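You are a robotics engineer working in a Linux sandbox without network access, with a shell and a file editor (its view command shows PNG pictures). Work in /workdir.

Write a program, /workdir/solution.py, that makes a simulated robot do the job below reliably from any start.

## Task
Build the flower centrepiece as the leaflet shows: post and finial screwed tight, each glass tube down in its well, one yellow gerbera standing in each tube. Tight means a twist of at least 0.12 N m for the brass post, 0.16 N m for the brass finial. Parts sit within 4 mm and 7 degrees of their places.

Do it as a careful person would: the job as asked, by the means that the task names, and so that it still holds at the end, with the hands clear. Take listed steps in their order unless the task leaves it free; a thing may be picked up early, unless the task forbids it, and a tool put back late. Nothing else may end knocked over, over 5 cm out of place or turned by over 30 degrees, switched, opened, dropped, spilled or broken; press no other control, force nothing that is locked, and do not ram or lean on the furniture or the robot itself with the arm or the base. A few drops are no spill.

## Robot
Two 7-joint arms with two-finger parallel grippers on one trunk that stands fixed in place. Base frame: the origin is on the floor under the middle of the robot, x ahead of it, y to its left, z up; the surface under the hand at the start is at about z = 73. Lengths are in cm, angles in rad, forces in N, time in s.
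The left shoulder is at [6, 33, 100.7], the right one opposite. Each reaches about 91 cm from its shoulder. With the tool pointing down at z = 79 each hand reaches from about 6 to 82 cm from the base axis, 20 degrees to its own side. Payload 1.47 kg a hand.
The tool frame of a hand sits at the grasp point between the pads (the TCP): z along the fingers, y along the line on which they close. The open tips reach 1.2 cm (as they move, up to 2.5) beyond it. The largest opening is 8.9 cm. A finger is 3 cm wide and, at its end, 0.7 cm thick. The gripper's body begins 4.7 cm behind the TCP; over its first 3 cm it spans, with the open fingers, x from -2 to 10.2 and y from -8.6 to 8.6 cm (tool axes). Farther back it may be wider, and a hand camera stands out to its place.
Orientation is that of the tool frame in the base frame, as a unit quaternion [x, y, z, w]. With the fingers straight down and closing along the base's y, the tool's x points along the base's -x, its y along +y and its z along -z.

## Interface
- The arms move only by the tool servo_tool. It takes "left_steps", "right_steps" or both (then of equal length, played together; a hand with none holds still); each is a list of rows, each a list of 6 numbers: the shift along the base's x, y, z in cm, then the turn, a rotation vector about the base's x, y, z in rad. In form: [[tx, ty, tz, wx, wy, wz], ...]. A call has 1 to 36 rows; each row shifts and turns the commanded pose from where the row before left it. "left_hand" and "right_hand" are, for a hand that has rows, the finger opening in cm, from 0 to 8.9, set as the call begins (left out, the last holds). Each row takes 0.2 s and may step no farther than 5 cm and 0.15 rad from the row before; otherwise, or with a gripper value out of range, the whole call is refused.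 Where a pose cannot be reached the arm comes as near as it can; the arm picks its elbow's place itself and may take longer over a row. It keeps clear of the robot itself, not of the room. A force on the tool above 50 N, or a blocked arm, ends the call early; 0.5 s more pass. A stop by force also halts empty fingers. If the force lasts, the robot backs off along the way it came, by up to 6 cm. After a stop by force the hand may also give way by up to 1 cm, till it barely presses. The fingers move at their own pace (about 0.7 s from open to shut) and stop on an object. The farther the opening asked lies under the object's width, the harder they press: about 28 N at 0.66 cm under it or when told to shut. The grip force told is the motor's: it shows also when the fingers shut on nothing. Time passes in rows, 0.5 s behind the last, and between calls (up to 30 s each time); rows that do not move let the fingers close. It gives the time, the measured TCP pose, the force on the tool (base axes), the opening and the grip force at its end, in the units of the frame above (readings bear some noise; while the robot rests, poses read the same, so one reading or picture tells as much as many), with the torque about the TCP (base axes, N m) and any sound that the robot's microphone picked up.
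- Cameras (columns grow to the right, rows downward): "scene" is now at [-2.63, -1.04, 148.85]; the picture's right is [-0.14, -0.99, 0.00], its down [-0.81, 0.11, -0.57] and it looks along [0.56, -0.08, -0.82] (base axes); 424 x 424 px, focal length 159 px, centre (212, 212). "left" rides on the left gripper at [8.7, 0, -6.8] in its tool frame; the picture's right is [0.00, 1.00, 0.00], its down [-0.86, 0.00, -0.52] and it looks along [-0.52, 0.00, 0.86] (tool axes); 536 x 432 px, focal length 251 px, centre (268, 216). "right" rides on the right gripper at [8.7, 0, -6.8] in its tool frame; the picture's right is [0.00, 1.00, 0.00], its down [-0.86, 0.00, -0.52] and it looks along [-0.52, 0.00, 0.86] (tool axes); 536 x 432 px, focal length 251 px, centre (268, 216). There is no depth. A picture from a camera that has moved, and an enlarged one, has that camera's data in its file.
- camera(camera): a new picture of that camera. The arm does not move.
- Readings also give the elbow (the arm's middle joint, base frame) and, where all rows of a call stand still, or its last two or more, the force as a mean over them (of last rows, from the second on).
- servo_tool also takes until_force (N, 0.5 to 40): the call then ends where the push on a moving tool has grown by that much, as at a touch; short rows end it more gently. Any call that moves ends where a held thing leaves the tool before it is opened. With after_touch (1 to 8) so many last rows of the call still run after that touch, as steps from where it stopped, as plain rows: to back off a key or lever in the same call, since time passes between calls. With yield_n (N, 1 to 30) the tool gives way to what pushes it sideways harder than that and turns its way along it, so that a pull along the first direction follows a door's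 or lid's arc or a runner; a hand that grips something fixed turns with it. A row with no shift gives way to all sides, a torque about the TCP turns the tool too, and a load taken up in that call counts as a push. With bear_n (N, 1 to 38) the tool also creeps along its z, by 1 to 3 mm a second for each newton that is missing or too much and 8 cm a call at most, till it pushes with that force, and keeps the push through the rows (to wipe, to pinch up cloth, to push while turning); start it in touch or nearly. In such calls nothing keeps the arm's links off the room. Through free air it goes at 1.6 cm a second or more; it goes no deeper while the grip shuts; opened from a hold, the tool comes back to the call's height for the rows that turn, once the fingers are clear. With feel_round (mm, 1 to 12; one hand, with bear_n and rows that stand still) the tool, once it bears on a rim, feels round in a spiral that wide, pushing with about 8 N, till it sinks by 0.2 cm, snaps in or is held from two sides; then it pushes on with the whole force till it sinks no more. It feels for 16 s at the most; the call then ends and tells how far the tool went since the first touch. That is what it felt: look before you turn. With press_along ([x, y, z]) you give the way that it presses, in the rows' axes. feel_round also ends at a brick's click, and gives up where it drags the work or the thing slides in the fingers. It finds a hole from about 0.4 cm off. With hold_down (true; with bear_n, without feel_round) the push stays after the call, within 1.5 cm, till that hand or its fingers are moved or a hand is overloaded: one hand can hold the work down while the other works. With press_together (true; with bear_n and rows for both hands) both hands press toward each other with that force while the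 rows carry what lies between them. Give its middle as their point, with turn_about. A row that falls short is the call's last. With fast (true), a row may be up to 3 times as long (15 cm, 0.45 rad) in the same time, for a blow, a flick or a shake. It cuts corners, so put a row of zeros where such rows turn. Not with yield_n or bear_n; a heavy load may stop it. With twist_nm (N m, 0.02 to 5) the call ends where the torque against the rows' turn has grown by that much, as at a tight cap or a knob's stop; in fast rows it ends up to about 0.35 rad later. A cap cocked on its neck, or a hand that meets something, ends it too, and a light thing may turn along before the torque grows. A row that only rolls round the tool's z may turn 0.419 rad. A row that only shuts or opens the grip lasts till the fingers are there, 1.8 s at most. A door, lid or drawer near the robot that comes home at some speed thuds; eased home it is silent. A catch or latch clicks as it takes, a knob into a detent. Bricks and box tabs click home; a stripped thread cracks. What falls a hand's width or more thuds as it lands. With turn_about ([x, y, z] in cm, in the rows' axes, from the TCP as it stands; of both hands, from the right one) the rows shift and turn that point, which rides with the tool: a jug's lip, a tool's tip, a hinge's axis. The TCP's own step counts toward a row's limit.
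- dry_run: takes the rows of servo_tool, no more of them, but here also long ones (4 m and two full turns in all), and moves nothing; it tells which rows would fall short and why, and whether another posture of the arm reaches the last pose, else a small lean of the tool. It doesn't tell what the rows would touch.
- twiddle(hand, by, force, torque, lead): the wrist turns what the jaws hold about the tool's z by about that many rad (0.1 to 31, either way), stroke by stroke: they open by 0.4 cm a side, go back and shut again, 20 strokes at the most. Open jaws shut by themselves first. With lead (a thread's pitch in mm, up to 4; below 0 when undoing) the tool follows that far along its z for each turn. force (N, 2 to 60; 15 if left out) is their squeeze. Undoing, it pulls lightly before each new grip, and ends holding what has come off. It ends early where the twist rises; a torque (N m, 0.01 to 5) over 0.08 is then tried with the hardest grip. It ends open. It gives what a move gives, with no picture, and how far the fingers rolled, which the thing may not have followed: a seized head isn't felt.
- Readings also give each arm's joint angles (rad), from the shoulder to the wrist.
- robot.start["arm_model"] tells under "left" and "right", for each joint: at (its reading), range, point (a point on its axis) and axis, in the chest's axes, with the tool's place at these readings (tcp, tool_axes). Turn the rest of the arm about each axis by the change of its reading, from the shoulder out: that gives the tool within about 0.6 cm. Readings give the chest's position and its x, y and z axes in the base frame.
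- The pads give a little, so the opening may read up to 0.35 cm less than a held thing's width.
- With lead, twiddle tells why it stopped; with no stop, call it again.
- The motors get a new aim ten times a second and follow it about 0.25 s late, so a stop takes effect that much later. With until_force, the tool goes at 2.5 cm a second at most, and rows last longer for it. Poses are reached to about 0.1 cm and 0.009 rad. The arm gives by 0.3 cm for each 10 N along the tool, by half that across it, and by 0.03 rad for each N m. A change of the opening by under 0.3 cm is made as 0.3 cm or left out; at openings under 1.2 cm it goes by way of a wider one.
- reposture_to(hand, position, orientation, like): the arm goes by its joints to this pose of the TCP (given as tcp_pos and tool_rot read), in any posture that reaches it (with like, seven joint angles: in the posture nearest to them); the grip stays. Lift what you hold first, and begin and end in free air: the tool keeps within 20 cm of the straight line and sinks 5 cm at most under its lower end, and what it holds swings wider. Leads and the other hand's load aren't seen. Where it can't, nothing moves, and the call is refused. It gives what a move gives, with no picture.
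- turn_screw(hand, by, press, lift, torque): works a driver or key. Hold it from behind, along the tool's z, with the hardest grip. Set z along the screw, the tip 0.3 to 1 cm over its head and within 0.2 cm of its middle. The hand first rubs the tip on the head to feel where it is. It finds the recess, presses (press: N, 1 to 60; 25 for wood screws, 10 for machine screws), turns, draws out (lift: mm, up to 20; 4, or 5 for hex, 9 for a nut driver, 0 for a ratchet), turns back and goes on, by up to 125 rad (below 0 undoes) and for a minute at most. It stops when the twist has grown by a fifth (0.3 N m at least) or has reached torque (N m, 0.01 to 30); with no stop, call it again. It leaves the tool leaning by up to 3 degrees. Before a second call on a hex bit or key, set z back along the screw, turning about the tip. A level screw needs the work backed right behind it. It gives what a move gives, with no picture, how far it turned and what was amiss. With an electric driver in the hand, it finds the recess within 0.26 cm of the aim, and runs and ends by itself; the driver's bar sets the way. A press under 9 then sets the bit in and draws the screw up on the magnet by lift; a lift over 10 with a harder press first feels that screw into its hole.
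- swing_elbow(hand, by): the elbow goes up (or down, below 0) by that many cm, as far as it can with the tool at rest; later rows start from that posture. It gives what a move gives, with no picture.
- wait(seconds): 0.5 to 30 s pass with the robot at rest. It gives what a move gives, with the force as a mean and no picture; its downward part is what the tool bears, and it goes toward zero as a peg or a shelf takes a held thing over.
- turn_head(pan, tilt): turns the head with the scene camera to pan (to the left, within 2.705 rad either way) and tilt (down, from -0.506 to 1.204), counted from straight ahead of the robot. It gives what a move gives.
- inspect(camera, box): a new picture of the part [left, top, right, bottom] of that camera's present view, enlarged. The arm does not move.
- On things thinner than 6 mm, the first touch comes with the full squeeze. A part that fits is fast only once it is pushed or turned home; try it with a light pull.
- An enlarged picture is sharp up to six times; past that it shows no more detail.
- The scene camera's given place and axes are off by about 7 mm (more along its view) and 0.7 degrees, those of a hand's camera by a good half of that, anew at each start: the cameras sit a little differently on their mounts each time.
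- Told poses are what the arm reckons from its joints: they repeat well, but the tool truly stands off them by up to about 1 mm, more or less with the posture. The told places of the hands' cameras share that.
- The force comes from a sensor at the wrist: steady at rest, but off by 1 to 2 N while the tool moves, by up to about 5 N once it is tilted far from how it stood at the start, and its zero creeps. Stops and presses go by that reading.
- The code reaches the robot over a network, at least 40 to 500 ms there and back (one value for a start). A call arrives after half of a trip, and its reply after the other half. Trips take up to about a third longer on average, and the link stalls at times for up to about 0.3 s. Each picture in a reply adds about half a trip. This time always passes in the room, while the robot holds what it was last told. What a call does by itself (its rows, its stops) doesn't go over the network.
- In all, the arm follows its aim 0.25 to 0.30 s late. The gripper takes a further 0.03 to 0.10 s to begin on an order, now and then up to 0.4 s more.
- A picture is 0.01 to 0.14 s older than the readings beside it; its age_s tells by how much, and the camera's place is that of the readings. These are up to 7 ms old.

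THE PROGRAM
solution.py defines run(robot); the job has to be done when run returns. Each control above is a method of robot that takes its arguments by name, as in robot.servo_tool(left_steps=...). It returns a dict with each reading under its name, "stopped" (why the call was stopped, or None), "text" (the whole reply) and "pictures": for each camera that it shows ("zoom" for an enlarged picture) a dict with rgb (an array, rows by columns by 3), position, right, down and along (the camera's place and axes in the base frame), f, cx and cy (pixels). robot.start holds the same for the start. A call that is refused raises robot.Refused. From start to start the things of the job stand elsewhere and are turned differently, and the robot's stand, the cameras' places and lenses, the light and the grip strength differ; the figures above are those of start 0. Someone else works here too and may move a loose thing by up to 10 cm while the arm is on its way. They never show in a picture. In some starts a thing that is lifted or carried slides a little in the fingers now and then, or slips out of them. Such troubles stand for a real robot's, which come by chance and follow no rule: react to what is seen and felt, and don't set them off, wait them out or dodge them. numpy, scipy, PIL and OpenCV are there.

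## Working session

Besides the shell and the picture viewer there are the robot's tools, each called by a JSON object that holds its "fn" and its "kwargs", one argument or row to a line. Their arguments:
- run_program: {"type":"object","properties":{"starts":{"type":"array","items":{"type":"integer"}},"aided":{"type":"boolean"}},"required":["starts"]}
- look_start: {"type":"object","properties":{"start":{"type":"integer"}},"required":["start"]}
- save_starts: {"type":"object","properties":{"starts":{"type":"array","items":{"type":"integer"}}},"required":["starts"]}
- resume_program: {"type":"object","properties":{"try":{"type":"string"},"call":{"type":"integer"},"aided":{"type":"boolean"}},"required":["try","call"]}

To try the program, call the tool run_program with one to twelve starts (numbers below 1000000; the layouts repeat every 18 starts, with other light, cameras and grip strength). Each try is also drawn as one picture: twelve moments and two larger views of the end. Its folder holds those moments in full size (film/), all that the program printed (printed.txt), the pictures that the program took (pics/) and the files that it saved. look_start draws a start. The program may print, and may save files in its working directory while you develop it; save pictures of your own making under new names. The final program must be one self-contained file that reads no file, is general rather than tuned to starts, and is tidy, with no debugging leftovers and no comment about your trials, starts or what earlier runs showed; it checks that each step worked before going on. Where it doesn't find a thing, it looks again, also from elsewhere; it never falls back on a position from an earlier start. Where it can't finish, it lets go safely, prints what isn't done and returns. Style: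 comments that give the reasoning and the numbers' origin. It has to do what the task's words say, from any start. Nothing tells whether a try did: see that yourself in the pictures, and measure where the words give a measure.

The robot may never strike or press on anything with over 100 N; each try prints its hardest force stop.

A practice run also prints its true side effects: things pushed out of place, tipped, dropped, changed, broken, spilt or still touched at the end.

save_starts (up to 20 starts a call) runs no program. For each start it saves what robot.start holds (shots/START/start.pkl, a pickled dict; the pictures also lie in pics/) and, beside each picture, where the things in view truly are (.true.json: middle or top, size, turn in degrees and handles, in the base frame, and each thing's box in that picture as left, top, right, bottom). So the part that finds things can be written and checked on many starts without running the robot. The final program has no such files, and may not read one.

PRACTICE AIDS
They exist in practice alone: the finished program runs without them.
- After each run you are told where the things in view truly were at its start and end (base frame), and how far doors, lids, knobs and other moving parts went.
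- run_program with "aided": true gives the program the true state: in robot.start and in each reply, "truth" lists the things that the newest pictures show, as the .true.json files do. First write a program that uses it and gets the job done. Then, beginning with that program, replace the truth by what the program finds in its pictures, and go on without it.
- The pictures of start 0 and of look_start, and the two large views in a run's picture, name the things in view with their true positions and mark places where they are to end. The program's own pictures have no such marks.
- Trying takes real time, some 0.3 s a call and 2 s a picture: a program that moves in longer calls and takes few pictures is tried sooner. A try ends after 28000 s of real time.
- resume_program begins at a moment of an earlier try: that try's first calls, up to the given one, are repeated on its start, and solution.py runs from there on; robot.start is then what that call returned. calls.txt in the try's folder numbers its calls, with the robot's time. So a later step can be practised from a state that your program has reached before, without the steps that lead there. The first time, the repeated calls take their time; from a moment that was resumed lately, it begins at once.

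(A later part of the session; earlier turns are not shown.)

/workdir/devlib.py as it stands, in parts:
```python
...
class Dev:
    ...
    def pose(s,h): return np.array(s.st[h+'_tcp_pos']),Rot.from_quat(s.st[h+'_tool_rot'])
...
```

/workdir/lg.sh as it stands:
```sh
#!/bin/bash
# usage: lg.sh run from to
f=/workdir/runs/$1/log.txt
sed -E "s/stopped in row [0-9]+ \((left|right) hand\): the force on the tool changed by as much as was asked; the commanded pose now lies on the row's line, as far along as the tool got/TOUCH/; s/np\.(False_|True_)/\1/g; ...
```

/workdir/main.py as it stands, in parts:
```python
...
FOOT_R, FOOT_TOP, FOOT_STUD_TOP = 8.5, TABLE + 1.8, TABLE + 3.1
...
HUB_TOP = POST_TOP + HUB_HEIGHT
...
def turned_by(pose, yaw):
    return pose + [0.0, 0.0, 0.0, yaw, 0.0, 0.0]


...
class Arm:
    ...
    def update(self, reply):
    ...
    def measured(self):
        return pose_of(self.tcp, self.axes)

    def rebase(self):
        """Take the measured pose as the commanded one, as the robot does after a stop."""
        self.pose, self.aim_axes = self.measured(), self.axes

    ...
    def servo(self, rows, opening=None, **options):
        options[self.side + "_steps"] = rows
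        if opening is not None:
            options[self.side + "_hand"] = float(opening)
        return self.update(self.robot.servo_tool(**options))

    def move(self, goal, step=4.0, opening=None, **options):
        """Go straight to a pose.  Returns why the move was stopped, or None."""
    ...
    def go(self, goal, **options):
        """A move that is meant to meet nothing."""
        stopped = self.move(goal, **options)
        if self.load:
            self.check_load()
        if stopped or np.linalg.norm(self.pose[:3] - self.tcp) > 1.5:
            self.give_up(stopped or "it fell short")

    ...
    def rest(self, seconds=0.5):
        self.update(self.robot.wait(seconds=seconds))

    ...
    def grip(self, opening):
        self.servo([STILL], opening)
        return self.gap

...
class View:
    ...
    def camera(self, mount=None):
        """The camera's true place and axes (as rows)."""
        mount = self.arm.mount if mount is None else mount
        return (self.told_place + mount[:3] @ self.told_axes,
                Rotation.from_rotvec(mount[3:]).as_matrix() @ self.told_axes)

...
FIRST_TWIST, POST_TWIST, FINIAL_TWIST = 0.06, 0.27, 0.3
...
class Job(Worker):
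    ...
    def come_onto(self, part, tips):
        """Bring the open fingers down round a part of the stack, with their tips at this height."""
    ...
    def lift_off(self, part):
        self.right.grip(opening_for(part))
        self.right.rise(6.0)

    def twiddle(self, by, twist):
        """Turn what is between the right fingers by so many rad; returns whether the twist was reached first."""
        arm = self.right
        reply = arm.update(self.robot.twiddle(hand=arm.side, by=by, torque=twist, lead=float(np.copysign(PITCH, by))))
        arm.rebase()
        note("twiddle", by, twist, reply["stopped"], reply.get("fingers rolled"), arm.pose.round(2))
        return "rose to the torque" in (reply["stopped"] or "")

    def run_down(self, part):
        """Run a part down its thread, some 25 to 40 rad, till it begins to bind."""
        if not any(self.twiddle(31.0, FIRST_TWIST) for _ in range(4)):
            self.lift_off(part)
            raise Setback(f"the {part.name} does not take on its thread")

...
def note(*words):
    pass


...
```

```bash
cd /workdir && W=220 ./lg.sh 042_start44 150 500 | grep -v -E "see |grip |gripped|confirm|STEP" | cut -c1-220; echo; W=220 ./lg.sh 042_start59 150 400 | grep -E "twiddle [0-9-]|wrench|foot" 
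```

```text
#158 v38 set down [-0.06 0.07 0.04] [ 0.4 -0.1 0.1] est [ 54.15 -52.46 78.04] TRUE [54.2, -52.5, 78.0] yaw -35.0 tilt 0 z [73.0, 83.0]
#167 v39 lay open right [(([ 46., -53., 74.]), -136), (([ 47., -25., 74.]), -98), (([ 41., -40., 74.]), -156), (([ 43., -13., 74.]), 98), (([ 47., -25., 74.]), -58), (([ 47., -25., 74.]), -18)] 
#184 v41 set down [ 0.02 -0.02 -0.02] [ 0.2 0.1 -0.3] est [ 46.12 -52.51 74.07] TRUE [46.1, -52.6, 74.1] yaw 142.0 tilt 90 z [73.0, 75.2]
#205 v43 set down [ 0.23 -0.04 0.03] [ 0.1 0.2 -0.5] est [ 46.33 -52.54 77.08] TRUE [46.3, -52.5, 77.1] yaw -87.0 tilt 0 z [73.0, 81.1]
#227 v46 foot [ 58.36 -15.77 73. ] 71.2 None [0.93 0.23 0.73 0.9 0.83 0.83] TRUE [58.4, -15.7, 74.5] yaw -1.0 tilt 0 z [73.0, 76.1]
#233 v46 seat True [0.06 0.04 0.84] [ 0.2 0.3 -1.3] est [ 58.43 -15.72 80.09] TRUE [58.5, -15.7, 80.1] yaw -88.0 tilt 1 z [76.0, 84.1]
#234 v46 feel 2 [0.08 0.05 0.74] [-1.8 -0.2 6. ] est [ 58.45 -15.71 79.99] TRUE [58.5, -15.7, 80.0] yaw -88.0 tilt 1 z [75.9, 84.1]
#236 v46 seat True [-0.02 0.04 0.03] [-2.2 1. -2.3] est [ 58.34 -15.72 79.28] TRUE [58.4, -15.7, 79.3] yaw -87.0 tilt 0 z [75.2, 83.3]
#242 v47 foot [ 58.36 -15.79 73. ] 71.3 None [1. 0.33 0.82 0.91 0.85 0.85] TRUE [58.4, -15.7, 74.5] yaw -1.0 tilt 0 z [73.0, 76.1]
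 #247 twiddle: fingers rolled: 18.675 | strokes: 7
#247 v47 twiddle 31.0 0.06 None 18.675 [ 58.48 -15.86 80.2 -170.48 0.07 -0.58] 
 #248 twiddle: fingers rolled: 5.393 | strokes: 4 | stopped: the twist at the wrist rose to the torque asked for
#248 v47 twiddle 31.0 0.06 the twist at the wrist rose to the torque asked for 5.393 [ 58.39 -15.84 80.12 -103.9 -0.32 -0.04] 
#287 v47 wrench [0.11 0.09 0.13 0.12 0.19 0.21 0.17 0.24 0.24 0.22 0.17 0.1 0.14 0.16 0.23 0.2 0.21 0.17] [ 0.4 1.8 -0.2] 
#307 v50 foot [ 58.38 -15.87 73. ] 70.9 None [0.84 0.42 0.19 0.52 0.83 0.6 ] TRUE [58.4, -15.8, 74.5] yaw -1.0 tilt 0 z [73.0, 76.1]
#311 v50 seat True [0.03 0.04 0.06] [0.1 0.3 0.1] est [ 58.42 -15.84 80.36] TRUE [58.0, -15.5, 81.1] yaw 143.0 tilt 0 z [80.3, 81.9]
#316 v51 foot [ 58.36 -15.96 73. ] 71.8 -0.3638995913066365 [0.83 0.6 0.19 0.38 0.44 0.58 0.81 0.83 0.9 0.85 0.88] TRUE [58.4, -15.8, 74.5] yaw -1.0 tilt 0 z [73.0, 76.1]
#325 v53 examine [ 42.78 -45.19 74.4 ] [0. 0. 1.] 0.94 TRUE [42.9, -45.2, 74.4] yaw 174.0 tilt 0 z [73.0, 75.8]
#344 v56 foot [ 58.39 -15.91 73. ] 70.7 0.6462458089969791 [0.93 0.52 0.75 0.73 0.48 0.54 0.62 0.25 0.21 0.94 0.9 ] TRUE [58.4, -15.8, 74.5] yaw -1.0 tilt 0 z [73.0, 76.1]
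#347 v56 seat True [0.05 0.03 0.33] [ 0.2 0.1 -1. ] est [ 58.44 -15.88 84.23] TRUE [58.5, -15.9, 84.2] yaw 132.0 tilt 4 z [82.7, 85.8]
#348 v56 feel 2 [-0.06 0.08 -0.01] [-4.5 0.2 5.9] est [ 58.33 -15.83 83.89] TRUE [58.4, -15.8, 83.9] yaw 133.0 tilt 0 z [82.5, 85.3]
#353 v57 foot [ 58.42 -15.88 73. ] 70.9 0.457553805758991 [0.82 0.54 0.69 0.54 0.56 0.52 0.65 0.58 0.71 0.96 0.92] TRUE [58.4, -15.8, 74.5] yaw -1.0 tilt 0 z [73.0, 76.1]
 #360 twiddle: fingers rolled: 18.675 | strokes: 7
#360 v57 twiddle 31.0 0.06 None 18.675 [ 58.38 -15.86 85.23 -169.9 0.41 -0.61] 
 #361 twiddle: fingers rolled: 15.708 | strokes: 6
#361 v57 twiddle 31.0 0.06 None 15.708 [ 58.45 -15.84 85.07 -170.36 -0.39 -0.54] 
 #362 twiddle: fingers rolled: 3.176 | strokes: 4 | stopped: the twist at the wrist rose to the torque asked for
#362 v57 twiddle 31.0 0.06 the twist at the wrist rose to the torque asked for 3.176 [ 58.31 -15.84 85.06 -5.05 -0.26 0.68] 
#367 v58 foot [ 58.4 -15.95 73. ] 71.0 8.051928298923661 [0.9 0.67 0.06 0.35 0.35 0.67 0.79 0.88 0.85 0.9 0.92] TRUE [58.4, -15.8, 74.5] yaw -1.0 tilt 0 z [73.0, 76.1]
#370 v59 foot [ 58.4 -15.91 73. ] 71.0 8.007612557953342 [0.78 0.29 0.65 0.69 0.77 0.62 0.67 0.77 0.62 0.94 0.85] TRUE [58.4, -15.8, 74.5] yaw -1.0 tilt 0 z [73.0, 76.1]
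 #374 twiddle: fingers rolled: -1.501 | strokes: 2
#374 v59 twiddle -1.5 0.3 None -1.501 [ 58.39 -15.85 85.15 86.03 0.16 0.01] 
#379 v60 foot [ 58.4 -15.93 73. ] 71.1 8.059851427459073 [0.9 0.67 0.08 0.46 0.4 0.69 0.75 0.88 0.88 0.92 0.9 ] TRUE [58.4, -15.8, 74.5] yaw -1.0 tilt 0 z [73.0, 76.1]
#382 v61 foot [ 58.4 -15.89 73. ] 71.1 7.934957614042106 [0.8 0.19 0.54 0.62 0.73 0.62 0.67 0.76 0.62 0.88 0.85] TRUE [58.4, -15.8, 74.5] yaw -1.0 tilt 0 z [73.0, 76.1]
#392 v62 foot [ 58.39 -15.95 73. ] 71.1 0.09214431090183961 [0.9 0.56 0.08 0.42 0.4 0.56 0.77 0.81 0.88 0.81 0.85] TRUE [58.4, -15.9, 74.5] yaw -1.0 tilt 0 z [73.0, 76.1]
#395 v63 foot [ 58.41 -15.91 73. ] 70.8 0.3205219186175652 [0.78 0.54 0.58 0.6 0.52 0.56 0.65 0.79 0.84 0.94 0.94] TRUE [58.4, -15.9, 74.5] yaw -1.0 tilt 0 z [73.0, 76.1]
 #402 twiddle: fingers rolled: 1.1 | strokes: 3 | stopped: the twist at the wrist rose to the torque asked for
#402 v63 twiddle 31.0 0.06 the twist at the wrist rose to the torque asked for 1.1 [ 58.39 -15.86 85.5 -67.32 -0.16 0.03] 
#407 v64 foot [ 58.39 -15.96 73. ] 71.2 -0.036907257337467136 [0.88 0.56 0.02 0.35 0.4 0.54 0.79 0.83 0.9 0.79 0.85] TRUE [58.4, -15.9, 74.5] yaw -1.0 tilt 0 z [73.0, 76.1]
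#410 v65 foot [ 58.39 -15.91 73. ] 70.8 0.32172710658894854 [0.78 0.52 0.67 0.56 0.46 0.52 0.65 0.79 0.84 0.92 0.94] TRUE [58.4, -15.9, 74.5] yaw -1.0 tilt 0 z [73.0, 76.1]
#452 v65 wrench [0.07 0.07 0.07 0.1 0.1 0.11 0.11 0.11 0.13 0.17 0.21 0.22 0.26 0.22 0.19 0.21 0.18 0.13] [ 1.1 -0.3 -0.1] 
#457 v66 foot [ 58.36 -16. 73. ] 70.7 -7.785183058984328 [0.9 0.54 0.02 0.56 0.52 0.56 0.83 0.85 0.9 0.83 0.88] TRUE [58.4, -15.9, 74.5] yaw -1.0 tilt 0 z [73.0, 76.1]
#475 v69 foot [ 58.4 -15.95 73. ] 70.5 -7.711662145224179 [0.83 0.15 0.38 0.67 0.69 0.5 0.73 0.89 0.92 0.88 0.9 ] TRUE [58.4, -15.9, 74.5] yaw -1.0 tilt 0 z [73.0, 76.1]
#479 v69 seat True [-0. 0.08 0.4 ] [ 0.3 0. -0.5] est [ 60.93 -10.44 79.37] TRUE [61.0, -10.5, 79.4] yaw 164.0 tilt 7 z [74.2, 84.5]
#480 v69 feel 2 [0.03 0.1 0.11] [-2.4 -0.9 7. ] est [ 60.94 -10.44 79.08] TRUE [61.0, -10.5, 79.1] yaw 164.0 tilt 7 z [74.0, 84.2]
#484 v70 tube in well 0 [ 0.13 -0.13 0.5 ] [0.94 0.94] 
#484 v70 PRINT Setback: the tube is not seen down in its well. 

#181 v40 foot [54.66 -6.77 73. ] 48.9 None [0.98 0.15 0.65 0.73 1. 0.92] TRUE [54.7, -6.8, 74.5] yaw -95.0 tilt 0 z [73.0, 76.1]
#195 v41 foot [54.65 -7.1 73. ] 49.3 None [1. 0.25 0.81 0.69 1. 0.96] TRUE [54.7, -7.1, 74.5] yaw -95.0 tilt 0 z [73.0, 76.1]
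#202 v41 twiddle 31.0 0.06 None 18.5 [ 54.68 -7.13 80.17 -160.55 -0.49 -0.15] 
#203 v41 twiddle 31.0 0.06 the twist at the wrist rose to the torque asked for 5.411 [ 54.67 -7.13 80.15 -97.22 -0.18 0.31] 
#242 v41 wrench [0.13 0.11 0.16 0.16 0.2 0.16 0.13 0.08 0.08 0.13 0.21 0.22 0.24 0.2 0.17 0.1 0.11 0.18] [0.7 2.2 0.5] 
#265 v44 foot [54.65 -7.13 73. ] 49.0 None [0.82 0.54 0.62 0.98 0.96 0.52] TRUE [54.7, -7.2, 74.5] yaw -95.0 tilt 0 z [73.0, 76.1]
#274 v45 foot [54.62 -7.12 73. ] 48.9 -0.4894688573015693 [0.85 0.38 0.25 0.4 0.6 0.46 0.85 0.83 0.79 0.85 0.88] TRUE [54.7, -7.2, 74.5] yaw -95.0 tilt 0 z [73.0, 76.1]
#301 v50 foot [54.64 -7.1 73. ] 48.8 -0.2076064328351115 [0.82 0.15 0.71 0.31 0.77 0.62 0.92 0.86 0.18 0.9 0.75] TRUE [54.7, -7.2, 74.5] yaw -95.0 tilt 0 z [73.0, 76.1]
#313 v51 foot [54.65 -7.08 73. ] 48.6 -0.11057126435064112 [0.84 0.23 0.81 0.17 0.73 0.67 0.94 0.88 0.69 0.88 0.77] TRUE [54.7, -7.2, 74.5] yaw -95.0 tilt 0 z [73.0, 76.1]
#318 v51 twiddle 31.0 0.06 None 18.5 [ 54.68 -7.2 85.29 -159.96 0.07 -0.94] 
#319 v51 twiddle 31.0 0.06 None 15.708 [ 54.68 -7.18 85.08 -160.66 -0.15 -0.21] 
#320 v51 twiddle 31.0 0.06 the twist at the wrist rose to the torque asked for 3.211 [54.65 -7.18 85.07 1.95 0.01 0.34] 
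#325 v52 foot [54.62 -7.13 73. ] 49.0 2.778903080086671 [0.94 0.46 0.12 0.4 0.52 0.54 0.88 0.83 0.83 0.85 0.9 ] TRUE [54.7, -7.2, 74.5] yaw -95.0 tilt 0 z [73.0, 76.1]
#328 v53 foot [54.65 -7.08 73. ] 49.0 2.8237184119053182 [0.8 0.1 0.6 0.21 0.69 0.46 0.92 0.87 0.83 0.9 0.83] TRUE [54.7, -7.2, 74.5] yaw -95.0 tilt 0 z [73.0, 76.1]
#332 v53 twiddle -1.5 0.3 None -1.501 [54.66 -7.11 85.11 86.03 0.16 0.01] 
#337 v54 foot [54.61 -7.11 73. ] 49.1 2.6882680573435875 [0.88 0.56 0.15 0.52 0.54 0.5 0.9 0.83 0.83 0.88 0.88] TRUE [54.7, -7.1, 74.5] yaw -95.0 tilt 0 z [73.0, 76.1]
#340 v55 foot [54.63 -7.11 73. ] 48.9 2.902608045280317 [0.81 0.08 0.73 0.21 0.65 0.42 0.92 0.86 0.83 0.9 0.83] TRUE [54.7, -7.1, 74.5] yaw -95.0 tilt 0 z [73.0, 76.1]
#350 v56 foot [54.62 -7.11 73. ] 48.9 -0.23951109494650025 [0.92 0.54 0.27 0.4 0.52 0.58 0.88 0.81 0.81 0.81 0.83] TRUE [54.7, -7.1, 74.5] yaw -95.0 tilt 0 z [73.0, 76.1]
#353 v57 foot [54.64 -7.11 73. ] 48.9 -0.2200426456358143 [0.83 0.23 0.69 0.29 0.73 0.62 0.94 0.82 0.85 0.91 0.79] TRUE [54.7, -7.1, 74.5] yaw -95.0 tilt 0 z [73.0, 76.1]
#357 v57 twiddle 31.0 0.06 the twist at the wrist rose to the torque asked for 1.1 [ 54.7 -7.15 85.47 -71.93 -0.12 -0.23] 
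#362 v58 foot [54.62 -7.12 73. ] 48.9 -0.25329467392710914 [0.92 0.54 0.31 0.44 0.6 0.5 0.83 0.81 0.81 0.81 0.85] TRUE [54.7, -7.1, 74.5] yaw -95.0 tilt 0 z [73.0, 76.1]
#365 v59 foot [54.62 -7.12 73. ] 48.9 -0.22591982557860119 [0.85 0.19 0.65 0.19 0.75 0.67 0.92 0.82 0.88 0.89 0.79] TRUE [54.7, -7.1, 74.5] yaw -95.0 tilt 0 z [73.0, 76.1]
```

```bash
cd /workdir && W=200 ./lg.sh 042_start60 140 720 | grep -E "twiddle [0-9-]|wrench|foot|seat|STEP|PRINT" | cut -c1-200 | sed -E 's/TRUE.*//; s/the twist at the wrist rose to the torque asked for/ROSE/'
```

```text
#152 v37 foot [50.34 -9.05 73. ] 64.5 None [0.98 0.46 0.98 0.85 0.79 0.98] 
#156 v37 seat True [-0.01 -0.02 0.03] [-0.1 -0.2 0.1] est [50.33 -9.07 79.28] 
#158 v37 STEP post tight 
#162 v38 foot [50.36 -9.08 73. ] 64.5 None [1. 0.4 1. 0.93 0.79 0.9 ] 
#167 v38 twiddle 31.0 0.06 None 17.802 [ 50.38 -9.08 80.17 -120.41 -0.43 -0.28] 
#168 v38 twiddle 31.0 0.06 ROSE 6.929 [50.33 -9.08 80.15 78.07 -0.41 0.04] 
#206 v38 wrench [0.16 0.13 0.1 0.09 0.07 0.14 0.15 0.18 0.19 0.18 0.15 0.12 0.11 0.07 0.06 0.11 0.13 0.16] [1.6 1.1 0. ] 
#208 v38 STEP holder on the post 
#226 v41 foot [50.35 -9.06 73. ] 64.2 None [0.7 0.52 0.18 0.65 0.65 0.67] 
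#232 v41 seat True [0.01 0.02 0.02] [0.4 0.2 0.1] est [50.35 -9.05 80.32] 
#237 v42 foot [50.3 -9.06 73. ] 64.3 0.3070946359327351 [0.88 0.69 0.48 0.42 0.44 0.6 0.85 0.85 0.81 0.88 0.85] 
#237 v42 STEP finial on the post 
#266 v47 foot [50.31 -9.05 73. ] 64.5 0.17143545543971153 [0.89 0.27 0.83 0.49 0.6 0.48 0.92 0.71 0.08 0.83 0.92] 
#271 v47 seat True [-0. -0.02 0.03] [0.6 0. 0.1] est [50.32 -9.07 83.93] 
#273 v47 STEP finial tight 
#276 v48 foot [50.29 -9.05 73. ] 64.4 0.289002643121989 [0.83 0.21 0.71 0.58 0.58 0.52 0.92 0.62 0.66 0.85 0.9 ] 
#281 v48 twiddle 31.0 0.06 None 17.977 [ 50.31 -9.06 85.43 -130.2 -0.23 0.86] 
#282 v48 twiddle 31.0 0.06 None 15.708 [ 50.33 -9.05 85.28 -130.46 0.19 0.42] 
#283 v48 twiddle 31.0 0.06 ROSE 3.613 [50.31 -9.07 85.3 57.9 -0.08 -0.61] 
#288 v49 foot [50.31 -9.05 73. ] 64.3 0.35106395128848167 [0.88 0.69 0.52 0.48 0.44 0.56 0.9 0.85 0.81 0.85 0.83] 
#291 v50 foot [50.3 -9.05 73. ] 64.4 0.2965926419287832 [0.85 0.25 0.73 0.42 0.58 0.5 0.92 0.62 0.9 0.85 0.9 ] 
#335 v50 wrench [0.08 0.07 0.08 0.09 0.11 0.15 0.14 0.11 0.11 0.1 0.04 0.12 0.12 0.17 0.2 0.21 0.17 0.14] [ 1.1 -0.2 -0.1] 
#340 v51 foot [50.34 -9.06 73. ] 64.2 0.12429428756075847 [0.87 0.23 0.62 0.56 0.58 0.54 0.92 0.5 0.79 0.88 0.83] 
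#347 v51 twiddle 31.0 0.06 ROSE 0.017 [50.34 -9.06 85.52 0.46 0.23 0.11] 
#352 v52 foot [50.3 -9.1 73. ] 64.1 5.78104431718139 [0.88 0.67 0.33 0.52 0.5 0.71 0.9 0.85 0.69 0.9 0.94] 
#355 v53 foot [50.33 -9.06 73. ] 64.2 5.63053748482926 [0.8 0.38 0.88 0.46 0.58 0.58 0.88 0.79 0.84 0.85 0.85] 
#360 v53 twiddle -1.5 0.3 None -1.501 [50.33 -9.07 85.07 86.19 0.08 0.08] 
#365 v54 foot [50.3 -9.09 73. ] 64.1 19.44046716451989 [0.85 0.81 0.52 0.54 0.65 0.77 0.9 0.79 0.88 0.85 0.85] 
#368 v55 foot [50.34 -9.09 73. ] 64.2 19.418562259342995 [0.85 0.38 0.58 0.4 0.56 0.75 0.88 0.85 0.79 0.9 0.85] 
#381 v56 foot [50.29 -9.08 73. ] 64.1 -0.3267244186136766 [0.9 0.6 0.42 0.44 0.46 0.73 0.9 0.69 0.79 0.83 0.88] 
#384 v57 foot [50.34 -9.08 73. ] 64.2 -0.43669399488815597 [0.81 0.21 0.83 0.48 0.6 0.46 0.9 0.84 0.93 0.85 0.83] 
#391 v57 twiddle 31.0 0.06 ROSE 0.716 [50.39 -9.07 85.47 7.91 0.21 -0.24] 
#396 v58 foot [50.3 -9.08 73. ] 64.1 19.776137282398842 [0.9 0.83 0.31 0.58 0.65 0.79 0.9 0.92 0.9 0.9 0.88] 
#399 v59 foot [50.31 -9.07 73. ] 64.1 19.760456302981893 [0.89 0.35 0.56 0.29 0.4 0.71 0.9 0.82 0.75 0.9 0.92] 
#404 v59 twiddle -1.5 0.3 None -1.501 [50.25 -9.08 85.11 85.95 -0.4 -0.1 ] 
#409 v60 foot [50.31 -9.11 73. ] 64.2 33.10887849456214 [0.92 0.98 0.62 0.69 0.73 0.98 0.88 0.73 0.9 0.92 0.92] 
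#412 v61 foot [50.33 -9.11 73. ] 64.3 33.05858416201161 [0.78 0.42 0.6 0.5 0.35 0.81 0.86 0.88 0.82 0.96 0.92] 
#425 v62 foot [50.29 -9.08 73. ] 64.1 0.38739519153382584 [0.88 0.62 0.4 0.46 0.48 0.6 0.92 0.71 0.81 0.81 0.85] 
#428 v63 foot [50.32 -9.09 73. ] 64.2 0.29876223015944753 [0.83 0.29 0.85 0.48 0.52 0.56 0.88 0.62 0.9 0.88 0.88] 
#435 v63 twiddle 31.0 0.06 ROSE 0.716 [50.33 -9.1 85.39 6.07 -0.01 -0.23] 
#440 v64 foot [50.3 -9.07 73. ] 64.1 18.698560584558614 [0.88 0.85 0.54 0.48 0.67 0.75 0.88 0.9 0.83 0.9 0.88] 
#443 v65 foot [50.31 -9.07 73. ] 64.1 18.71975540974448 [0.87 0.31 0.6 0.42 0.6 0.73 0.9 0.82 0.75 0.92 0.9 ] 
#487 v65 wrench [0.09 0.12 0.12 0.12 0.15 0.13 0.18 0.16 0.23 0.14 0.14 0.09 0.11 0.04 0.14 0.18 0.19 0.17] [ 0.4 -0.2 -0.4] 
#489 v65 PRINT Setback: the finial does not come tight. 
#566 v88 STEP finial tight 
#569 v89 foot [50.3 -9.08 73. ] 64.0 -0.0032402026608925605 [0.85 0.15 0.67 0.46 0.56 0.52 0.92 0.54 0.9 0.83 0.88] 
#574 v89 twiddle 31.0 0.06 ROSE 0.0 [50.33 -9.08 85.5 0. 0. 0.11] 
#579 v90 foot [50.3 -9.07 73. ] 63.9 3.0003952529451303 [0.85 0.65 0.42 0.44 0.44 0.65 0.88 0.81 0.83 0.92 0.92] 
#582 v91 foot [50.31 -9.07 73. ] 64.0 2.880544594277791 [0.87 0.38 0.77 0.42 0.54 0.58 0.9 0.67 0.81 0.83 0.92] 
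#586 v91 twiddle -1.5 0.3 None -1.501 [50.35 -9.09 85.12 85.79 -0.08 -0.08] 
#591 v92 foot [50.29 -9.09 73. ] 63.9 16.818505888184863 [0.83 0.85 0.52 0.52 0.65 0.9 0.85 0.73 0.88 0.85 0.88] 
#594 v93 foot [50.32 -9.09 73. ] 64.0 16.781950668561386 [0.85 0.38 0.65 0.46 0.73 0.79 0.9 0.88 0.42 0.88 0.77] 
#606 v94 foot [50.31 -9.08 73. ] 63.9 0.028022081975145774 [0.92 0.58 0.38 0.46 0.44 0.6 0.92 0.67 0.81 0.85 0.85] 
#609 v95 foot [50.32 -9.08 73. ] 64.1 -0.12439831889368114 [0.85 0.25 0.77 0.48 0.58 0.52 0.9 0.58 0.93 0.83 0.85] 
#616 v95 twiddle 31.0 0.06 ROSE 0.716 [50.36 -9.1 85.45 5.84 -0.33 0.36] 
#621 v96 foot [50.3 -9.08 73. ] 64.0 20.08295451985681 [0.9 0.85 0.52 0.62 0.62 0.81 0.92 0.92 0.88 0.92 0.9 ] 
#624 v97 foot [50.3 -9.08 73. ] 63.9 20.102274058460388 [0.87 0.31 0.56 0.42 0.42 0.75 0.9 0.82 0.75 0.9 0.94] 
#631 v97 twiddle -1.5 0.3 None -1.501 [50.35 -9.08 85.11 85.63 -0.15 -0.33] 
#636 v98 foot [50.3 -9.11 73. ] 64.0 32.45008856122967 [0.88 0.98 0.56 0.6 0.62 0.98 0.88 0.73 0.92 0.92 0.92] 
#639 v99 foot [50.31 -9.09 73. ] 64.2 32.333679530921415 [0.77 0.46 0.52 0.42 0.42 0.73 0.89 0.85 0.82 0.94 0.92] 
#650 v100 foot [50.31 -9.1 73. ] 63.9 0.44281387314301845 [0.85 0.67 0.44 0.48 0.46 0.67 0.88 0.75 0.81 0.85 0.88] 
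#653 v101 foot [50.31 -9.06 73. ] 63.9 0.44026838529527346 [0.85 0.23 0.77 0.42 0.5 0.48 0.92 0.62 0.93 0.88 0.88] 
#660 v101 twiddle 31.0 0.06 ROSE 0.716 [50.31 -9.07 85.51 7.57 -0.1 0.24] 
#665 v102 foot [50.3 -9.06 73. ] 63.9 21.24413370028403 [0.9 0.81 0.5 0.6 0.58 0.83 0.88 0.85 0.85 0.88 0.92] 
#668 v103 foot [50.29 -9.1 73. ] 63.9 21.277084766289693 [0.8 0.5 0.54 0.46 0.38 0.67 0.9 0.86 0.83 0.92 0.94] 
#672 v103 twiddle -1.5 0.3 None -1.501 [50.36 -9.09 85.12 86.03 -0.16 -0.01] 
#677 v104 foot [50.31 -9.11 73. ] 64.0 32.890738959529926 [0.92 1. 0.6 0.65 0.67 0.96 0.88 0.71 0.92 0.9 0.92] 
#680 v105 foot [50.31 -9.09 73. ] 64.2 32.80482626240839 [0.8 0.4 0.54 0.44 0.44 0.9 0.89 0.88 0.82 0.94 0.9 ] 
#693 v106 foot [50.3 -9.07 73. ] 64.0 0.5561952426747911 [0.88 0.65 0.58 0.46 0.54 0.58 0.92 0.73 0.81 0.81 0.85] 
#696 v107 foot [50.33 -9.07 73. ] 63.9 0.6036456751494866 [0.83 0.21 0.73 0.56 0.58 0.52 0.9 0.58 0.93 0.83 0.88] 
#703 v107 twiddle 31.0 0.06 ROSE 0.716 [50.25 -9.09 85.44 6.77 0.22 -0.13] 
#708 v108 foot [50.29 -9.08 73. ] 63.9 20.397724251805265 [0.83 0.81 0.5 0.5 0.6 0.85 0.92 0.92 0.88 0.88 0.9 ] 
#711 v109 foot [50.31 -9.06 73. ] 63.9 20.410221382075964 [0.83 0.4 0.56 0.38 0.35 0.71 0.9 0.88 0.83 0.9 0.9 ] 
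```

```bash
cd /workdir && grep -H " wrench " runs/035*/log.txt runs/042*/log.txt -A1 | grep -v -E "^--|STEP|foot" | sed -E 's/runs.//; s/.log.txt.#[0-9]+ t[0-9]+ v[0-9]+ wrench//; s/ +/ /g' | cut -c1-150
```

```text
035_start44 [0.14 0.17 0.2 0.19 0.23 0.21 0.19 0.16 0.09 0.1 0.16 0.26 0.19 0.2 0.2 0.16 0.13 0.14] [ 0. -0.5 -0.1] 
035_start44 [0.06 0.07 0.09 0.17 0.11 0.15 0.18 0.19 0.19 0.18 0.16 0.14 0.13 0.11 0.07 0.13 0.19 0.24] [1.5 3. 0. ] 
035_start44 [0.21 0.17 0.13 0.13 0.09 0.06 0.16 0.21 0.25 0.22 0.21 0.2 0.16 0.16 0.14 0.1 0.1 0.15] [ 1.2 -0.7 0.1] 
035_start46 [0.08 0.1 0.1 0.21 0.15 0.16 0.24 0.23 0.16 0.2 0.28 0.28] [-0.7 0.1 0.3] 
035_start47 [0.13 0.15 0.2 0.18 0.21 0.2 0.24 0.23 0.16 0.15 0.11 0.18 0.24 0.21 0.2 0.2 0.22 0.16] [ 0.1 -1.8 0.7] 
035_start47 [0.04 0.03 0.04 0.05 0.07 0.08 0.12 0.12 0.17 0.16 0.14 0.13 0.1 0.05 0.11 0.17 0.24 0.26] [1.8 3.4 0.6] 
035_start48 [0.12 0.15 0.17 0.19 0.16 0.21 0.3 0.33] [-0.4 -0.5 0.2] 
035_start48 [0.08 0.07 0.09 0.11 0.14 0.18 0.2 0.28 0.28 0.33 0.36] [-2.2 -3.1 0.8] 
035_start49 [0.13 0.11 0.12 0.14 0.17 0.17 0.21 0.26 0.28 0.3 ] [ 0.3 -1.8 -0.2] 
035_start49 [0.06 0.08 0.08 0.09 0.13 0.15 0.19 0.21 0.26 0.29 0.36 0.29 0.27 0.25 0.23 0.21 0.19 0.15] [-0.3 0.2 -0.2] 
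035_start50 [0.08 0.08 0.15 0.13 0.17 0.16 0.17 0.19 0.24 0.3 0.25 0.23 0.16 0.16 0.16 0.23 0.26 0.3 ] [0.6 1.1 0.1] 
035_start50 [0.06 0.05 0.06 0.07 0.08 0.11 0.12 0.12 0.11 0.09 0.06 0.14 0.17 0.18 0.25 0.24 0.29 0.3 ] [-0.3 0.6 -0.4] 
035_start51 [0.14 0.12 0.14 0.2 0.19 0.22 0.23 0.18 0.11 0.21 0.22 0.22 0.22 0.22 0.17 0.11 0.14 0.23] [-0.8 0.5 -0.5] 
035_start51 [0.06 0.05 0.07 0.07 0.09 0.1 0.08 0.12 0.15 0.18 0.17 0.22 0.27 0.28 0.32 0.3 0.28 0.28] [0.9 3.2 0.8] 
035_start52 [0.1 0.12 0.14 0.16 0.17 0.19 0.18 0.21 0.21 0.25 0.21 0.17 0.13 0.13 0.22 0.26 0.25 0.22] [-0.5 -2.6 0.5] 
035_start52 [0.05 0.06 0.06 0.08 0.09 0.11 0.11 0.13 0.17 0.2 0.28 0.29 0.25 0.24 0.22 0.22 0.18 0.14] [ 0.5 -0.2 -0.2] 
035_start53 [0.15 0.16 0.17 0.17 0.17 0.24 0.19 0.17 0.17 0.13 0.18 0.23 0.27 0.2 0.18 0.18 0.11 0.12] [ 0.8 2.1 -0.4] 
035_start53 [0.05 0.06 0.07 0.08 0.09 0.12 0.16 0.18 0.15 0.22 0.13 0.13 0.11 0.11 0.19 0.23 0.23 0.26] [-0.5 0.8 0.6] 
035_start54 [0.12 0.13 0.14 0.16 0.15 0.14 0.16 0.07 0.17 0.16 0.2 0.22 0.24 0.19 0.18 0.1 0.11 0.15] [ 0.9 -0.9 0.2] 
035_start54 [0.05 0.06 0.06 0.07 0.08 0.1 0.13 0.15 0.18 0.21 0.26 0.28 0.23 0.23 0.18 0.16 0.17 0.13] [-0.5 0.4 -0.1] 
035_start55 [0.14 0.18 0.18 0.22 0.19 0.26 0.24 0.13 0.13 0.21 0.33 0.23 0.23 0.24 0.14 0.18 0.14 0.22] [ 0.3 -0.8 -0.1] 
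035_start55 [0.05 0.06 0.07 0.07 0.1 0.12 0.15 0.16 0.2 0.22 0.24 0.3 0.3 0.28 0.27 0.24 0.24 0.22] [-1.3 -2.6 1.1] 
035_start56 [0.12 0.12 0.16 0.19 0.14 0.09 0.12 0.19 0.18 0.24 0.21 0.21 0.2 0.15 0.16 0.14 0.12 0.23] [-0.1 0.1 0. ] 
035_start56 [0.05 0.05 0.07 0.08 0.1 0.12 0.14 0.22 0.16 0.23 0.26 0.21 0.22 0.16 0.19 0.16 0.17 0.13] [-0.3 -0.6 -0.5] 
042_start44 [0.11 0.09 0.13 0.12 0.19 0.21 0.17 0.24 0.24 0.22 0.17 0.1 0.14 0.16 0.23 0.2 0.21 0.17] [ 0.4 1.8 -0.2] 
042_start44 [0.07 0.07 0.07 0.1 0.1 0.11 0.11 0.11 0.13 0.17 0.21 0.22 0.26 0.22 0.19 0.21 0.18 0.13] [ 1.1 -0.3 -0.1] 
042_start55 [0.08 0.08 0.13 0.19 0.18 0.16 0.23 0.21 0.17 0.15 0.21 0.24 0.29 0.22 0.2 0.17 0.13 0.18] [1.2 2.4 0.4] 
042_start55 [0.04 0.05 0.04 0.08 0.07 0.09 0.13 0.15 0.18 0.2 0.22 0.28 0.21 0.32 0.26 0.24 0.23 0.21] [ 1.1 -0.9 0. ] 
042_start57 [0.14 0.15 0.19 0.19 0.16 0.29 0.21 0.22 0.16 0.15 0.12 0.15 0.24 0.23 0.21 0.2 0.1 0.13] [0.1 1.9 0.6] 
042_start57 [0.04 0.04 0.07 0.07 0.09 0.11 0.16 0.14 0.17 0.18 0.21 0.29 0.24 0.21 0.21 0.2 0.16 0.16] [0.1 0.4 1.5] 
042_start58 [0.12 0.15 0.16 0.16 0.17 0.21 0.23 0.21 0.18 0.16 0.3 0.24 0.27 0.29] [ 0. 1.6 -0.2] 
042_start58 [0.06 0.06 0.07 0.08 0.11 0.13 0.16 0.18 0.21 0.27 0.28 0.38 0.32] [-0.5 -0.6 0.2] 
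042_start59 [0.13 0.11 0.16 0.16 0.2 0.16 0.13 0.08 0.08 0.13 0.21 0.22 0.24 0.2 0.17 0.1 0.11 0.18] [0.7 2.2 0.5] 
042_start59 [0.04 0.05 0.06 0.07 0.08 0.09 0.1 0.14 0.12 0.09 0.07 0.08 0.12 0.15 0.15 0.2 0.23 0.25] [0.1 0.4 0.3] 
042_start60 [0.16 0.13 0.1 0.09 0.07 0.14 0.15 0.18 0.19 0.18 0.15 0.12 0.11 0.07 0.06 0.11 0.13 0.16] [1.6 1.1 0. ] 
042_start60 [0.08 0.07 0.08 0.09 0.11 0.15 0.14 0.11 0.11 0.1 0.04 0.12 0.12 0.17 0.2 0.21 0.17 0.14] [ 1.1 -0.2 -0.1] 
042_start60 [0.09 0.12 0.12 0.12 0.15 0.13 0.18 0.16 0.23 0.14 0.14 0.09 0.11 0.04 0.14 0.18 0.19 0.17] [ 0.4 -0.2 -0.4] 
042_start60/log.txt-#489 t1075 v65 PRINT Setback: the finial does not come tight. 
042_start60 [0.1 0.11 0.12 0.12 0.15 0.15 0.14 0.21 0.18 0.17 0.14 0.15 0.13 0.1 0.02 0.13 0.17 0.24] [ 0.2 0.4 -0.3] 
042_start61 [0.11 0.11 0.15 0.15 0.2 0.18 0.26 0.2 0.25 0.24 0.22 0.18 0.15 0.23 0.19 0.27 0.23 0.23] [-3.1 -1.2 1.3] 
042_start61 [0.07 0.07 0.08 0.08 0.11 0.12 0.17 0.15 0.14 0.13 0.07 0.14 0.18 0.24 0.27 0.32 0.32] [-0.5 -0.6 0.4] 
042_start62 [ 0.11 0.11 0.14 0.17 0.19 0.18 0.17 0.23 0.18 0.16 0.13 0.15 -0.01 0.13 0.16 0.2 0.21 0.14] [-0.3 0.1 0.2] 
042_start62 [0.05 0.06 0.05 0.07 0.08 0.12 0.12 0.16 0.18 0.2 0.23 0.23 0.22 0.2 0.2 0.17 0.17 0.11] [-3.3 -2.9 0.8] 
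042_start63 [0.1 0.1 0.19 0.17 0.16 0.18 0.21 0.27 0.25 0.17 0.16 0.16 0.11 0.22 0.25 0.25 0.22 0.19] [ 2.3 1.7 -0.3] 
042_start63 [0.05 0.07 0.1 0.1 0.11 0.19 0.18 0.21 0.26 0.22 0.2 0.2 0.19 0.17 0.14 0.14 0.13 0.12] [-0.4 -0.5 -0.1] 
042_start64 [0.11 0.09 0.17 0.2 0.15 0.15 0.09 0.17 0.21 0.17 0.24 0.27 0.23 0.2 0.17 0.16 0.19 0.21] [-3.2 0.3 0.4] 
042_start64 [0.06 0.05 0.06 0.05 0.08 0.08 0.09 0.1 0.19 0.16 0.2 0.25 0.25 0.27 0.32 0.26 0.24 0.23] [ 1.1 2.5 -0.2] 
042_start65 [0.15 0.15 0.19 0.16 0.21 0.19 0.18 0.18 0.17 0.13 0.08 0.18 0.18 0.25 0.21 0.18 0.17 0.12] [ 2.4 3. -0.1] 
042_start65 [0.07 0.07 0.08 0.1 0.11 0.12 0.17 0.19 0.2 0.18 0.26 0.16 0.13 0.11 0.04 0.12 0.2 0.26] [ 0.2 -0.2 0.5] 
```

```bash
cd /workdir && cat > tq.py <<'EOF'
"""Dev experiment: follow the true yaws while tightening."""
import numpy as np, main
from main import *
def tools(job,spy,note):
    def yaws():
        T=job.robot.camera(camera='right')['truth']
        out={k:next((t['yaw'] for t in T if k in t['name']),None) for k in('post','holder','finial','foot')}
        return ' '.join('%s %s'%kv for kv in out.items())
    return yaws
def hook1(job,spy,note):
    yaws=tools(job,spy,note); arm=job.right
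    def build():
        job.come_onto(Post,FOOT_TOP+3.0); note('Y',yaws())
        job.run_down(Post); note('Y',yaws())
        arm.rest(); zero=arm.torque[2]
        arm.grip(0.0); note('Y force',spy.last['right_finger_force'],arm.gap)
        for k in range(20):
            arm.go(turned_by(arm.pose,-3.0)); arm.rest(); note('Y %.2f'%(arm.torque[2]-zero),arm.force,round(arm.measured()[3],1),yaws())
        arm.grip(4.2); note('Y',yaws())
        for force in (60,60):
            rep=arm.update(job.robot.twiddle(hand='right',by=1.5,force=force,torque=0.6)); arm.rebase()
            note('Y tw',rep['text'][-600:].replace('\n','|'),yaws())
        arm.grip(4.2); arm.go(np.r_[arm.pose[:3],40.,0,0]); arm.grip(0.0)
        arm.move(turned_by(arm.pose,-100.0)); note('Y cont',arm.torque[2]-zero,yaws())
        arm.grip(4.2); arm.go(np.r_[arm.pose[:3],60.,0,0]); arm.grip(0.0)
        arm.servo([[0,0,0,0,0,-0.4]]*6); arm.rebase(); note('Y fast',arm.torque[2]-zero,yaws())
        job.lift_off(Post)
    job.build=build
EOF
cat > solution.py <<'EOF'
import sys; sys.path.insert(0,'/workdir')
import devrun, tq
def run(robot): devrun.run(robot, hook=tq.hook1, resume=('042_start60',158))
EOF
```

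```text
(no output)
```

{"fn": "resume_program", "kwargs": {
  "try": "042_start60",
  "call": 158,
  "aided": true
}}

```text
start 60: the program ran to its end; ended at 525 s after 96 calls; force stops 0; side effects: none; picture: runs/043_start60/film.png
truly, at the start (base frame, cm): marble foot middle [50.4, -9.0, 74.5], turned -8.0 degrees; five-ring tube holder middle [64.6, -36.6, 73.8], turned 166.0 degrees; glass flower tube middle [51.0, -34.3, 78.0], turned -80.0 degrees; glass flower tube middle [33.8, -39.0, 78.0], turned -178.0 degrees; glass flower tube middle [34.1, -0.8, 78.0], turned 141.0 degrees; glass flower tube middle [31.7, -28.7, 78.0], turned -107.0 degrees; glass flower tube middle [37.0, -16.3, 78.0], turned 122.0 degrees; yellow silk gerbera middle [35.3, 16.0, 75.9], turned -68.0 degrees; yellow silk gerbera middle [40.1, 22.6, 75.9], turned 112.0 degrees; yellow silk gerbera middle [46.2, 17.3, 75.9], turned -68.0 degrees; yellow silk gerbera middle [51.0, 23.9, 75.9], turned 112.0 degrees; yellow silk gerbera middle [57.2, 18.6, 75.9], turned -68.0 degrees; brass post middle [40.9, -44.6, 74.1], turned 119.0 degrees; brass finial middle [39.2, -35.9, 74.4], turned -91.0 degrees; wooden tube stand middle [49.0, -22.8, 73.8], turned -90.0 degrees; centrepiece leaflet middle [80.5, 0.7, 86.3], turned -104.0 degrees
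truly, at the end (base frame, cm): marble foot middle [50.2, -9.0, 74.5], turned -10.0 degrees; five-ring tube holder middle [64.6, -36.6, 73.8], turned 166.0 degrees; glass flower tube middle [51.0, -34.3, 78.0], turned -80.0 degrees; glass flower tube middle [33.8, -39.0, 78.0], turned -178.0 degrees; glass flower tube middle [34.1, -0.8, 78.0], turned 141.0 degrees; glass flower tube middle [31.7, -28.7, 78.0], turned -107.0 degrees; glass flower tube middle [37.0, -16.3, 78.0], turned 122.0 degrees; yellow silk gerbera middle [35.3, 16.0, 75.9], turned -68.0 degrees; yellow silk gerbera middle [40.1, 22.6, 75.9], turned 112.0 degrees; yellow silk gerbera middle [46.2, 17.3, 75.9], turned -68.0 degrees; yellow silk gerbera middle [51.0, 23.9, 75.9], turned 112.0 degrees; yellow silk gerbera middle [57.2, 18.6, 75.9], turned -68.0 degrees; brass post middle [50.2, -9.0, 78.9], turned -141.0 degrees; brass finial middle [39.2, -35.9, 74.4], turned -91.0 degrees; wooden tube stand middle [49.0, -22.8, 73.8], turned -90.0 degrees; centrepiece leaflet middle [80.5, 0.7, 86.3], turned -104.0 degrees
calls 252 pictures 1 time 524 cpu 2
```

```bash
cd /workdir && grep -E " Y|twiddle" $(ls -d runs/*_start60 | tail -1)/log.txt | cut -c1-900
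```

```text
#169 t299 v1 Y post -139.0 holder 166.0 finial -91.0 foot -8.0 
   #170 twiddle: fingers rolled: 17.802 | strokes: 7
#170 t360 v1 twiddle 31.0 0.06 None 17.802 [  50.41   -9.06   79.97 -120.67   -0.28   -0.5 ] 
   #171 twiddle: fingers rolled: 6.126 | strokes: 4 | stopped: the twist at the wrist rose to the torque asked for
#171 t394 v1 twiddle 31.0 0.06 the twist at the wrist rose to the torque asked for 6.126 [ 50.38  -9.13  79.87 -99.65  -0.63  -0.22] 
#172 t394 v1 Y post -126.0 holder 166.0 finial -91.0 foot -8.0 
#174 t397 v1 Y force 20.0 2.2 
#177 t400 v1 Y 0.14 [ 0.3 -0.1 -0.3] -102.2 post -128.0 holder 166.0 finial -91.0 foot -8.0 
#180 t403 v1 Y 0.13 [-0.1 -0.1 -0.2] -105.2 post -129.0 holder 166.0 finial -91.0 foot -8.0 
#183 t406 v1 Y 0.09 [-1.  -2.3  0.6] -108.3 post -129.0 holder 166.0 finial -91.0 foot -8.0 
#186 t409 v1 Y 0.10 [0.4 0.  0. ] -111.2 post -129.0 holder 166.0 finial -91.0 foot -8.0 
#189 t412 v1 Y 0.02 [-0.5 -0.8 -0.1] -114.1 post -129.0 holder 166.0 finial -91.0 foot -8.0 
#192 t415 v1 Y 0.15 [ 0.2  0.3 -0.1] -117.2 post -129.0 holder 166.0 finial -91.0 foot -8.0 
#195 t418 v1 Y 0.12 [ 0.1  0.3 -0.3] -120.3 post -131.0 holder 166.0 finial -91.0 foot -8.0 
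#198 t421 v1 Y 0.15 [ 0.3  0.4 -0.3] -123.0 post -132.0 holder 166.0 finial -91.0 foot -8.0 
#201 t424 v1 Y 0.14 [ 0.   0.2 -0.1] -126.0 post -135.0 holder 166.0 finial -91.0 foot -8.0 
#204 t427 v1 Y 0.18 [-0.8 -0.8 -0.1] -129.2 post -136.0 holder 166.0 finial -91.0 foot -8.0 
#207 t430 v1 Y 0.19 [-2.6 -0.7  0.5] -132.0 post -139.0 holder 166.0 finial -91.0 foot -8.0 
#210 t433 v1 Y 0.16 [-2.2  0.6  0.1] -135.3 post -139.0 holder 166.0 finial -91.0 foot -8.0 
#213 t436 v1 Y 0.15 [-2.9  0.2  0.5] -138.2 post -139.0 holder 166.0 finial -91.0 foot -8.0 
#216 t439 v1 Y 0.12 [-2.8  0.3  0.3] -141.1 post -139.0 holder 166.0 finial -91.0 foot -8.0 
#219 t442 v1 Y 0.01 [-3.   0.1  0.3] -144.6 post -139.0 holder 166.0 finial -91.0 foot -8.0 
#222 t445 v1 Y 0.08 [-2.4  0.7 -0.2] -147.2 post -139.0 holder 166.0 finial -91.0 foot -8.0 
#225 t448 v1 Y 0.13 [ 0.5  0.5 -0.2] -150.3 post -139.0 holder 166.0 finial -91.0 foot -8.0 
#228 t451 v1 Y 0.14 [-0.9  2.6 -0.1] -153.1 post -139.0 holder 166.0 finial -91.0 foot -8.0 
#231 t454 v1 Y 0.19 [-2.4  1.3  0.8] -156.2 post -139.0 holder 166.0 finial -91.0 foot -8.0 
#234 t457 v1 Y 0.16 [-2.5  1.4  0.8] -159.1 post -139.0 holder 166.0 finial -91.0 foot -8.0 
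#236 t459 v1 Y post -139.0 holder 166.0 finial -91.0 foot -8.0 
   #237 twiddle: fingers rolled: 1.501 | strokes: 2
#238 t482 v1 Y tw t angles: [-0.129, -0.449, -0.049, 2.147, -0.021, 1.442, -0.173]|left_elbow: [-1.89, 32.22, 129.41]|right_tcp_pos: [50.37, -9.05, 79.88]|right_tool_rot: [-0.459, 0.889, 0.002, 0.004]|right_force: [0.2, 0.2, -0.1]|right_mean force: [0.18, 0.17, -0.14]|right_torque: [-0.01, 0.03, 0.0]|right_finger_gap: 3.38|right_finger_force: 0.0|right_joint angles: [0.853, 0.38, -0.368, 2.105, 0.22, 0.682, 2.527]|right_elbow: [17.62, -22.6, 126.09]|chest position: [0.01, 0.0, 100.69]|chest axes: [[1.0, 0.0, 0.0], [0.0, 1.0, 0.0], [0.0, 0.0, 1.0]]|head pan, tilt: [-0.143, 0.972]|fingers rolled: 1.501|strokes: 2 post -139.0 holder 166.0 finial -91.0 foot -8.0 
   #239 twiddle: fingers rolled: 1.501 | strokes: 2
#240 t497 v1 Y tw t angles: [-0.129, -0.449, -0.049, 2.147, -0.021, 1.442, -0.173]|left_elbow: [-1.89, 32.22, 129.41]|right_tcp_pos: [50.32, -9.05, 79.89]|right_tool_rot: [-0.247, 0.969, 0.004, 0.004]|right_force: [0.2, 0.2, 0.0]|right_mean force: [0.11, 0.13, 0.01]|right_torque: [-0.01, 0.02, 0.0]|right_finger_gap: 3.31|right_finger_force: 0.0|right_joint angles: [1.087, 0.429, -0.613, 2.101, 0.386, 0.709, 2.864]|right_elbow: [16.22, -20.2, 125.62]|chest position: [0.01, 0.0, 100.69]|chest axes: [[1.0, 0.0, 0.0], [0.0, 1.0, 0.0], [0.0, 0.0, 1.0]]|head pan, tilt: [-0.143, 0.972]|fingers rolled: 1.501|strokes: 2 post -139.0 holder 166.0 finial -91.0 foot -8.0 
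#245 t510 v1 Y cont 0.09000000000000001 post -139.0 holder 166.0 finial -91.0 foot -8.0 
#250 t520 v1 Y fast 0.1 post -141.0 holder 166.0 finial -91.0 foot -10.0 
```

```bash
cd /workdir && cat >> tq.py <<'EOF'
def hook2(job,spy,note):
    yaws=tools(job,spy,note); arm=job.right
    def steps(n):
        arm.rest(); zero=arm.torque[2]
        arm.grip(0.0); note('Y force',spy.last['right_finger_force'],arm.gap,yaws())
        for k in range(n):
            arm.go(turned_by(arm.pose,-3.0)); arm.rest(); note('Y %.2f'%(arm.torque[2]-zero),arm.force,round(arm.measured()[3],1),yaws())
        arm.grip(5.0); note('Y',yaws())
    def build():
        job.come_onto(Finial,HUB_TOP+1.1); note('Y',yaws())
        job.run_down(Finial); note('Y',yaws())
        job.lift_off(Finial); job.come_onto(Finial,HUB_TOP+0.7); steps(26)
        job.lift_off(Finial); job.come_onto(Finial,HUB_TOP+1.1); note('Y',yaws())
        job.run_down(Finial); note('Y',yaws())
        job.lift_off(Finial); job.come_onto(Finial,HUB_TOP+0.7); note('Y',yaws())
        job.twiddle(-1.5,FINIAL_TWIST); note('Y',yaws())
        job.lift_off(Finial); job.come_onto(Finial,HUB_TOP+1.1); note('Y',yaws())
        job.run_down(Finial); note('Y',yaws())
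        job.lift_off(Finial)
    job.build=build
EOF
cat > solution.py <<'EOF'
import sys; sys.path.insert(0,'/workdir')
import devrun, tq
def run(robot): devrun.run(robot, hook=tq.hook2, resume=('042_start60',273))
EOF
```

```text
(no output)
```

{"fn": "resume_program", "kwargs": {
  "try": "042_start60",
  "call": 273,
  "aided": true
}}

```text
start 60: the program ran to its end; ended at 914 s after 147 calls; force stops 0; side effects: none; picture: runs/044_start60/film.png
truly, at the start (base frame, cm): marble foot middle [50.4, -9.0, 74.5], turned -8.0 degrees; five-ring tube holder middle [64.6, -36.6, 73.8], turned 166.0 degrees; glass flower tube middle [51.0, -34.3, 78.0], turned -80.0 degrees; glass flower tube middle [33.8, -39.0, 78.0], turned -178.0 degrees; glass flower tube middle [34.1, -0.8, 78.0], turned 141.0 degrees; glass flower tube middle [31.7, -28.7, 78.0], turned -107.0 degrees; glass flower tube middle [37.0, -16.3, 78.0], turned 122.0 degrees; yellow silk gerbera middle [35.3, 16.0, 75.9], turned -68.0 degrees; yellow silk gerbera middle [40.1, 22.6, 75.9], turned 112.0 degrees; yellow silk gerbera middle [46.2, 17.3, 75.9], turned -68.0 degrees; yellow silk gerbera middle [51.0, 23.9, 75.9], turned 112.0 degrees; yellow silk gerbera middle [57.2, 18.6, 75.9], turned -68.0 degrees; brass post middle [40.9, -44.6, 74.1], turned 119.0 degrees; brass finial middle [39.2, -35.9, 74.4], turned -91.0 degrees; wooden tube stand middle [49.0, -22.8, 73.8], turned -90.0 degrees; centrepiece leaflet middle [80.5, 0.7, 86.3], turned -104.0 degrees
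truly, at the end (base frame, cm): marble foot middle [50.4, -9.0, 74.5], turned -8.0 degrees; five-ring tube holder middle [49.8, -8.8, 81.1], turned 156.0 degrees; glass flower tube middle [51.0, -34.3, 78.0], turned -80.0 degrees; glass flower tube middle [33.8, -39.0, 78.0], turned -178.0 degrees; glass flower tube middle [34.1, -0.8, 78.0], turned 141.0 degrees; glass flower tube middle [31.7, -28.7, 78.0], turned -107.0 degrees; glass flower tube middle [37.0, -16.3, 78.0], turned 122.0 degrees; yellow silk gerbera middle [35.3, 16.0, 75.9], turned -68.0 degrees; yellow silk gerbera middle [40.1, 22.6, 75.9], turned 112.0 degrees; yellow silk gerbera middle [46.2, 17.3, 75.9], turned -68.0 degrees; yellow silk gerbera middle [51.0, 23.9, 75.9], turned 112.0 degrees; yellow silk gerbera middle [57.2, 18.6, 75.9], turned -68.0 degrees; brass post middle [50.4, -9.0, 78.9], turned -119.0 degrees; brass finial middle [50.4, -9.0, 83.3], turned -129.0 degrees; wooden tube stand middle [49.0, -22.8, 73.8], turned -90.0 degrees; centrepiece leaflet middle [80.5, 0.7, 86.3], turned -104.0 degrees
calls 418 pictures 5 time 913 cpu 5
```

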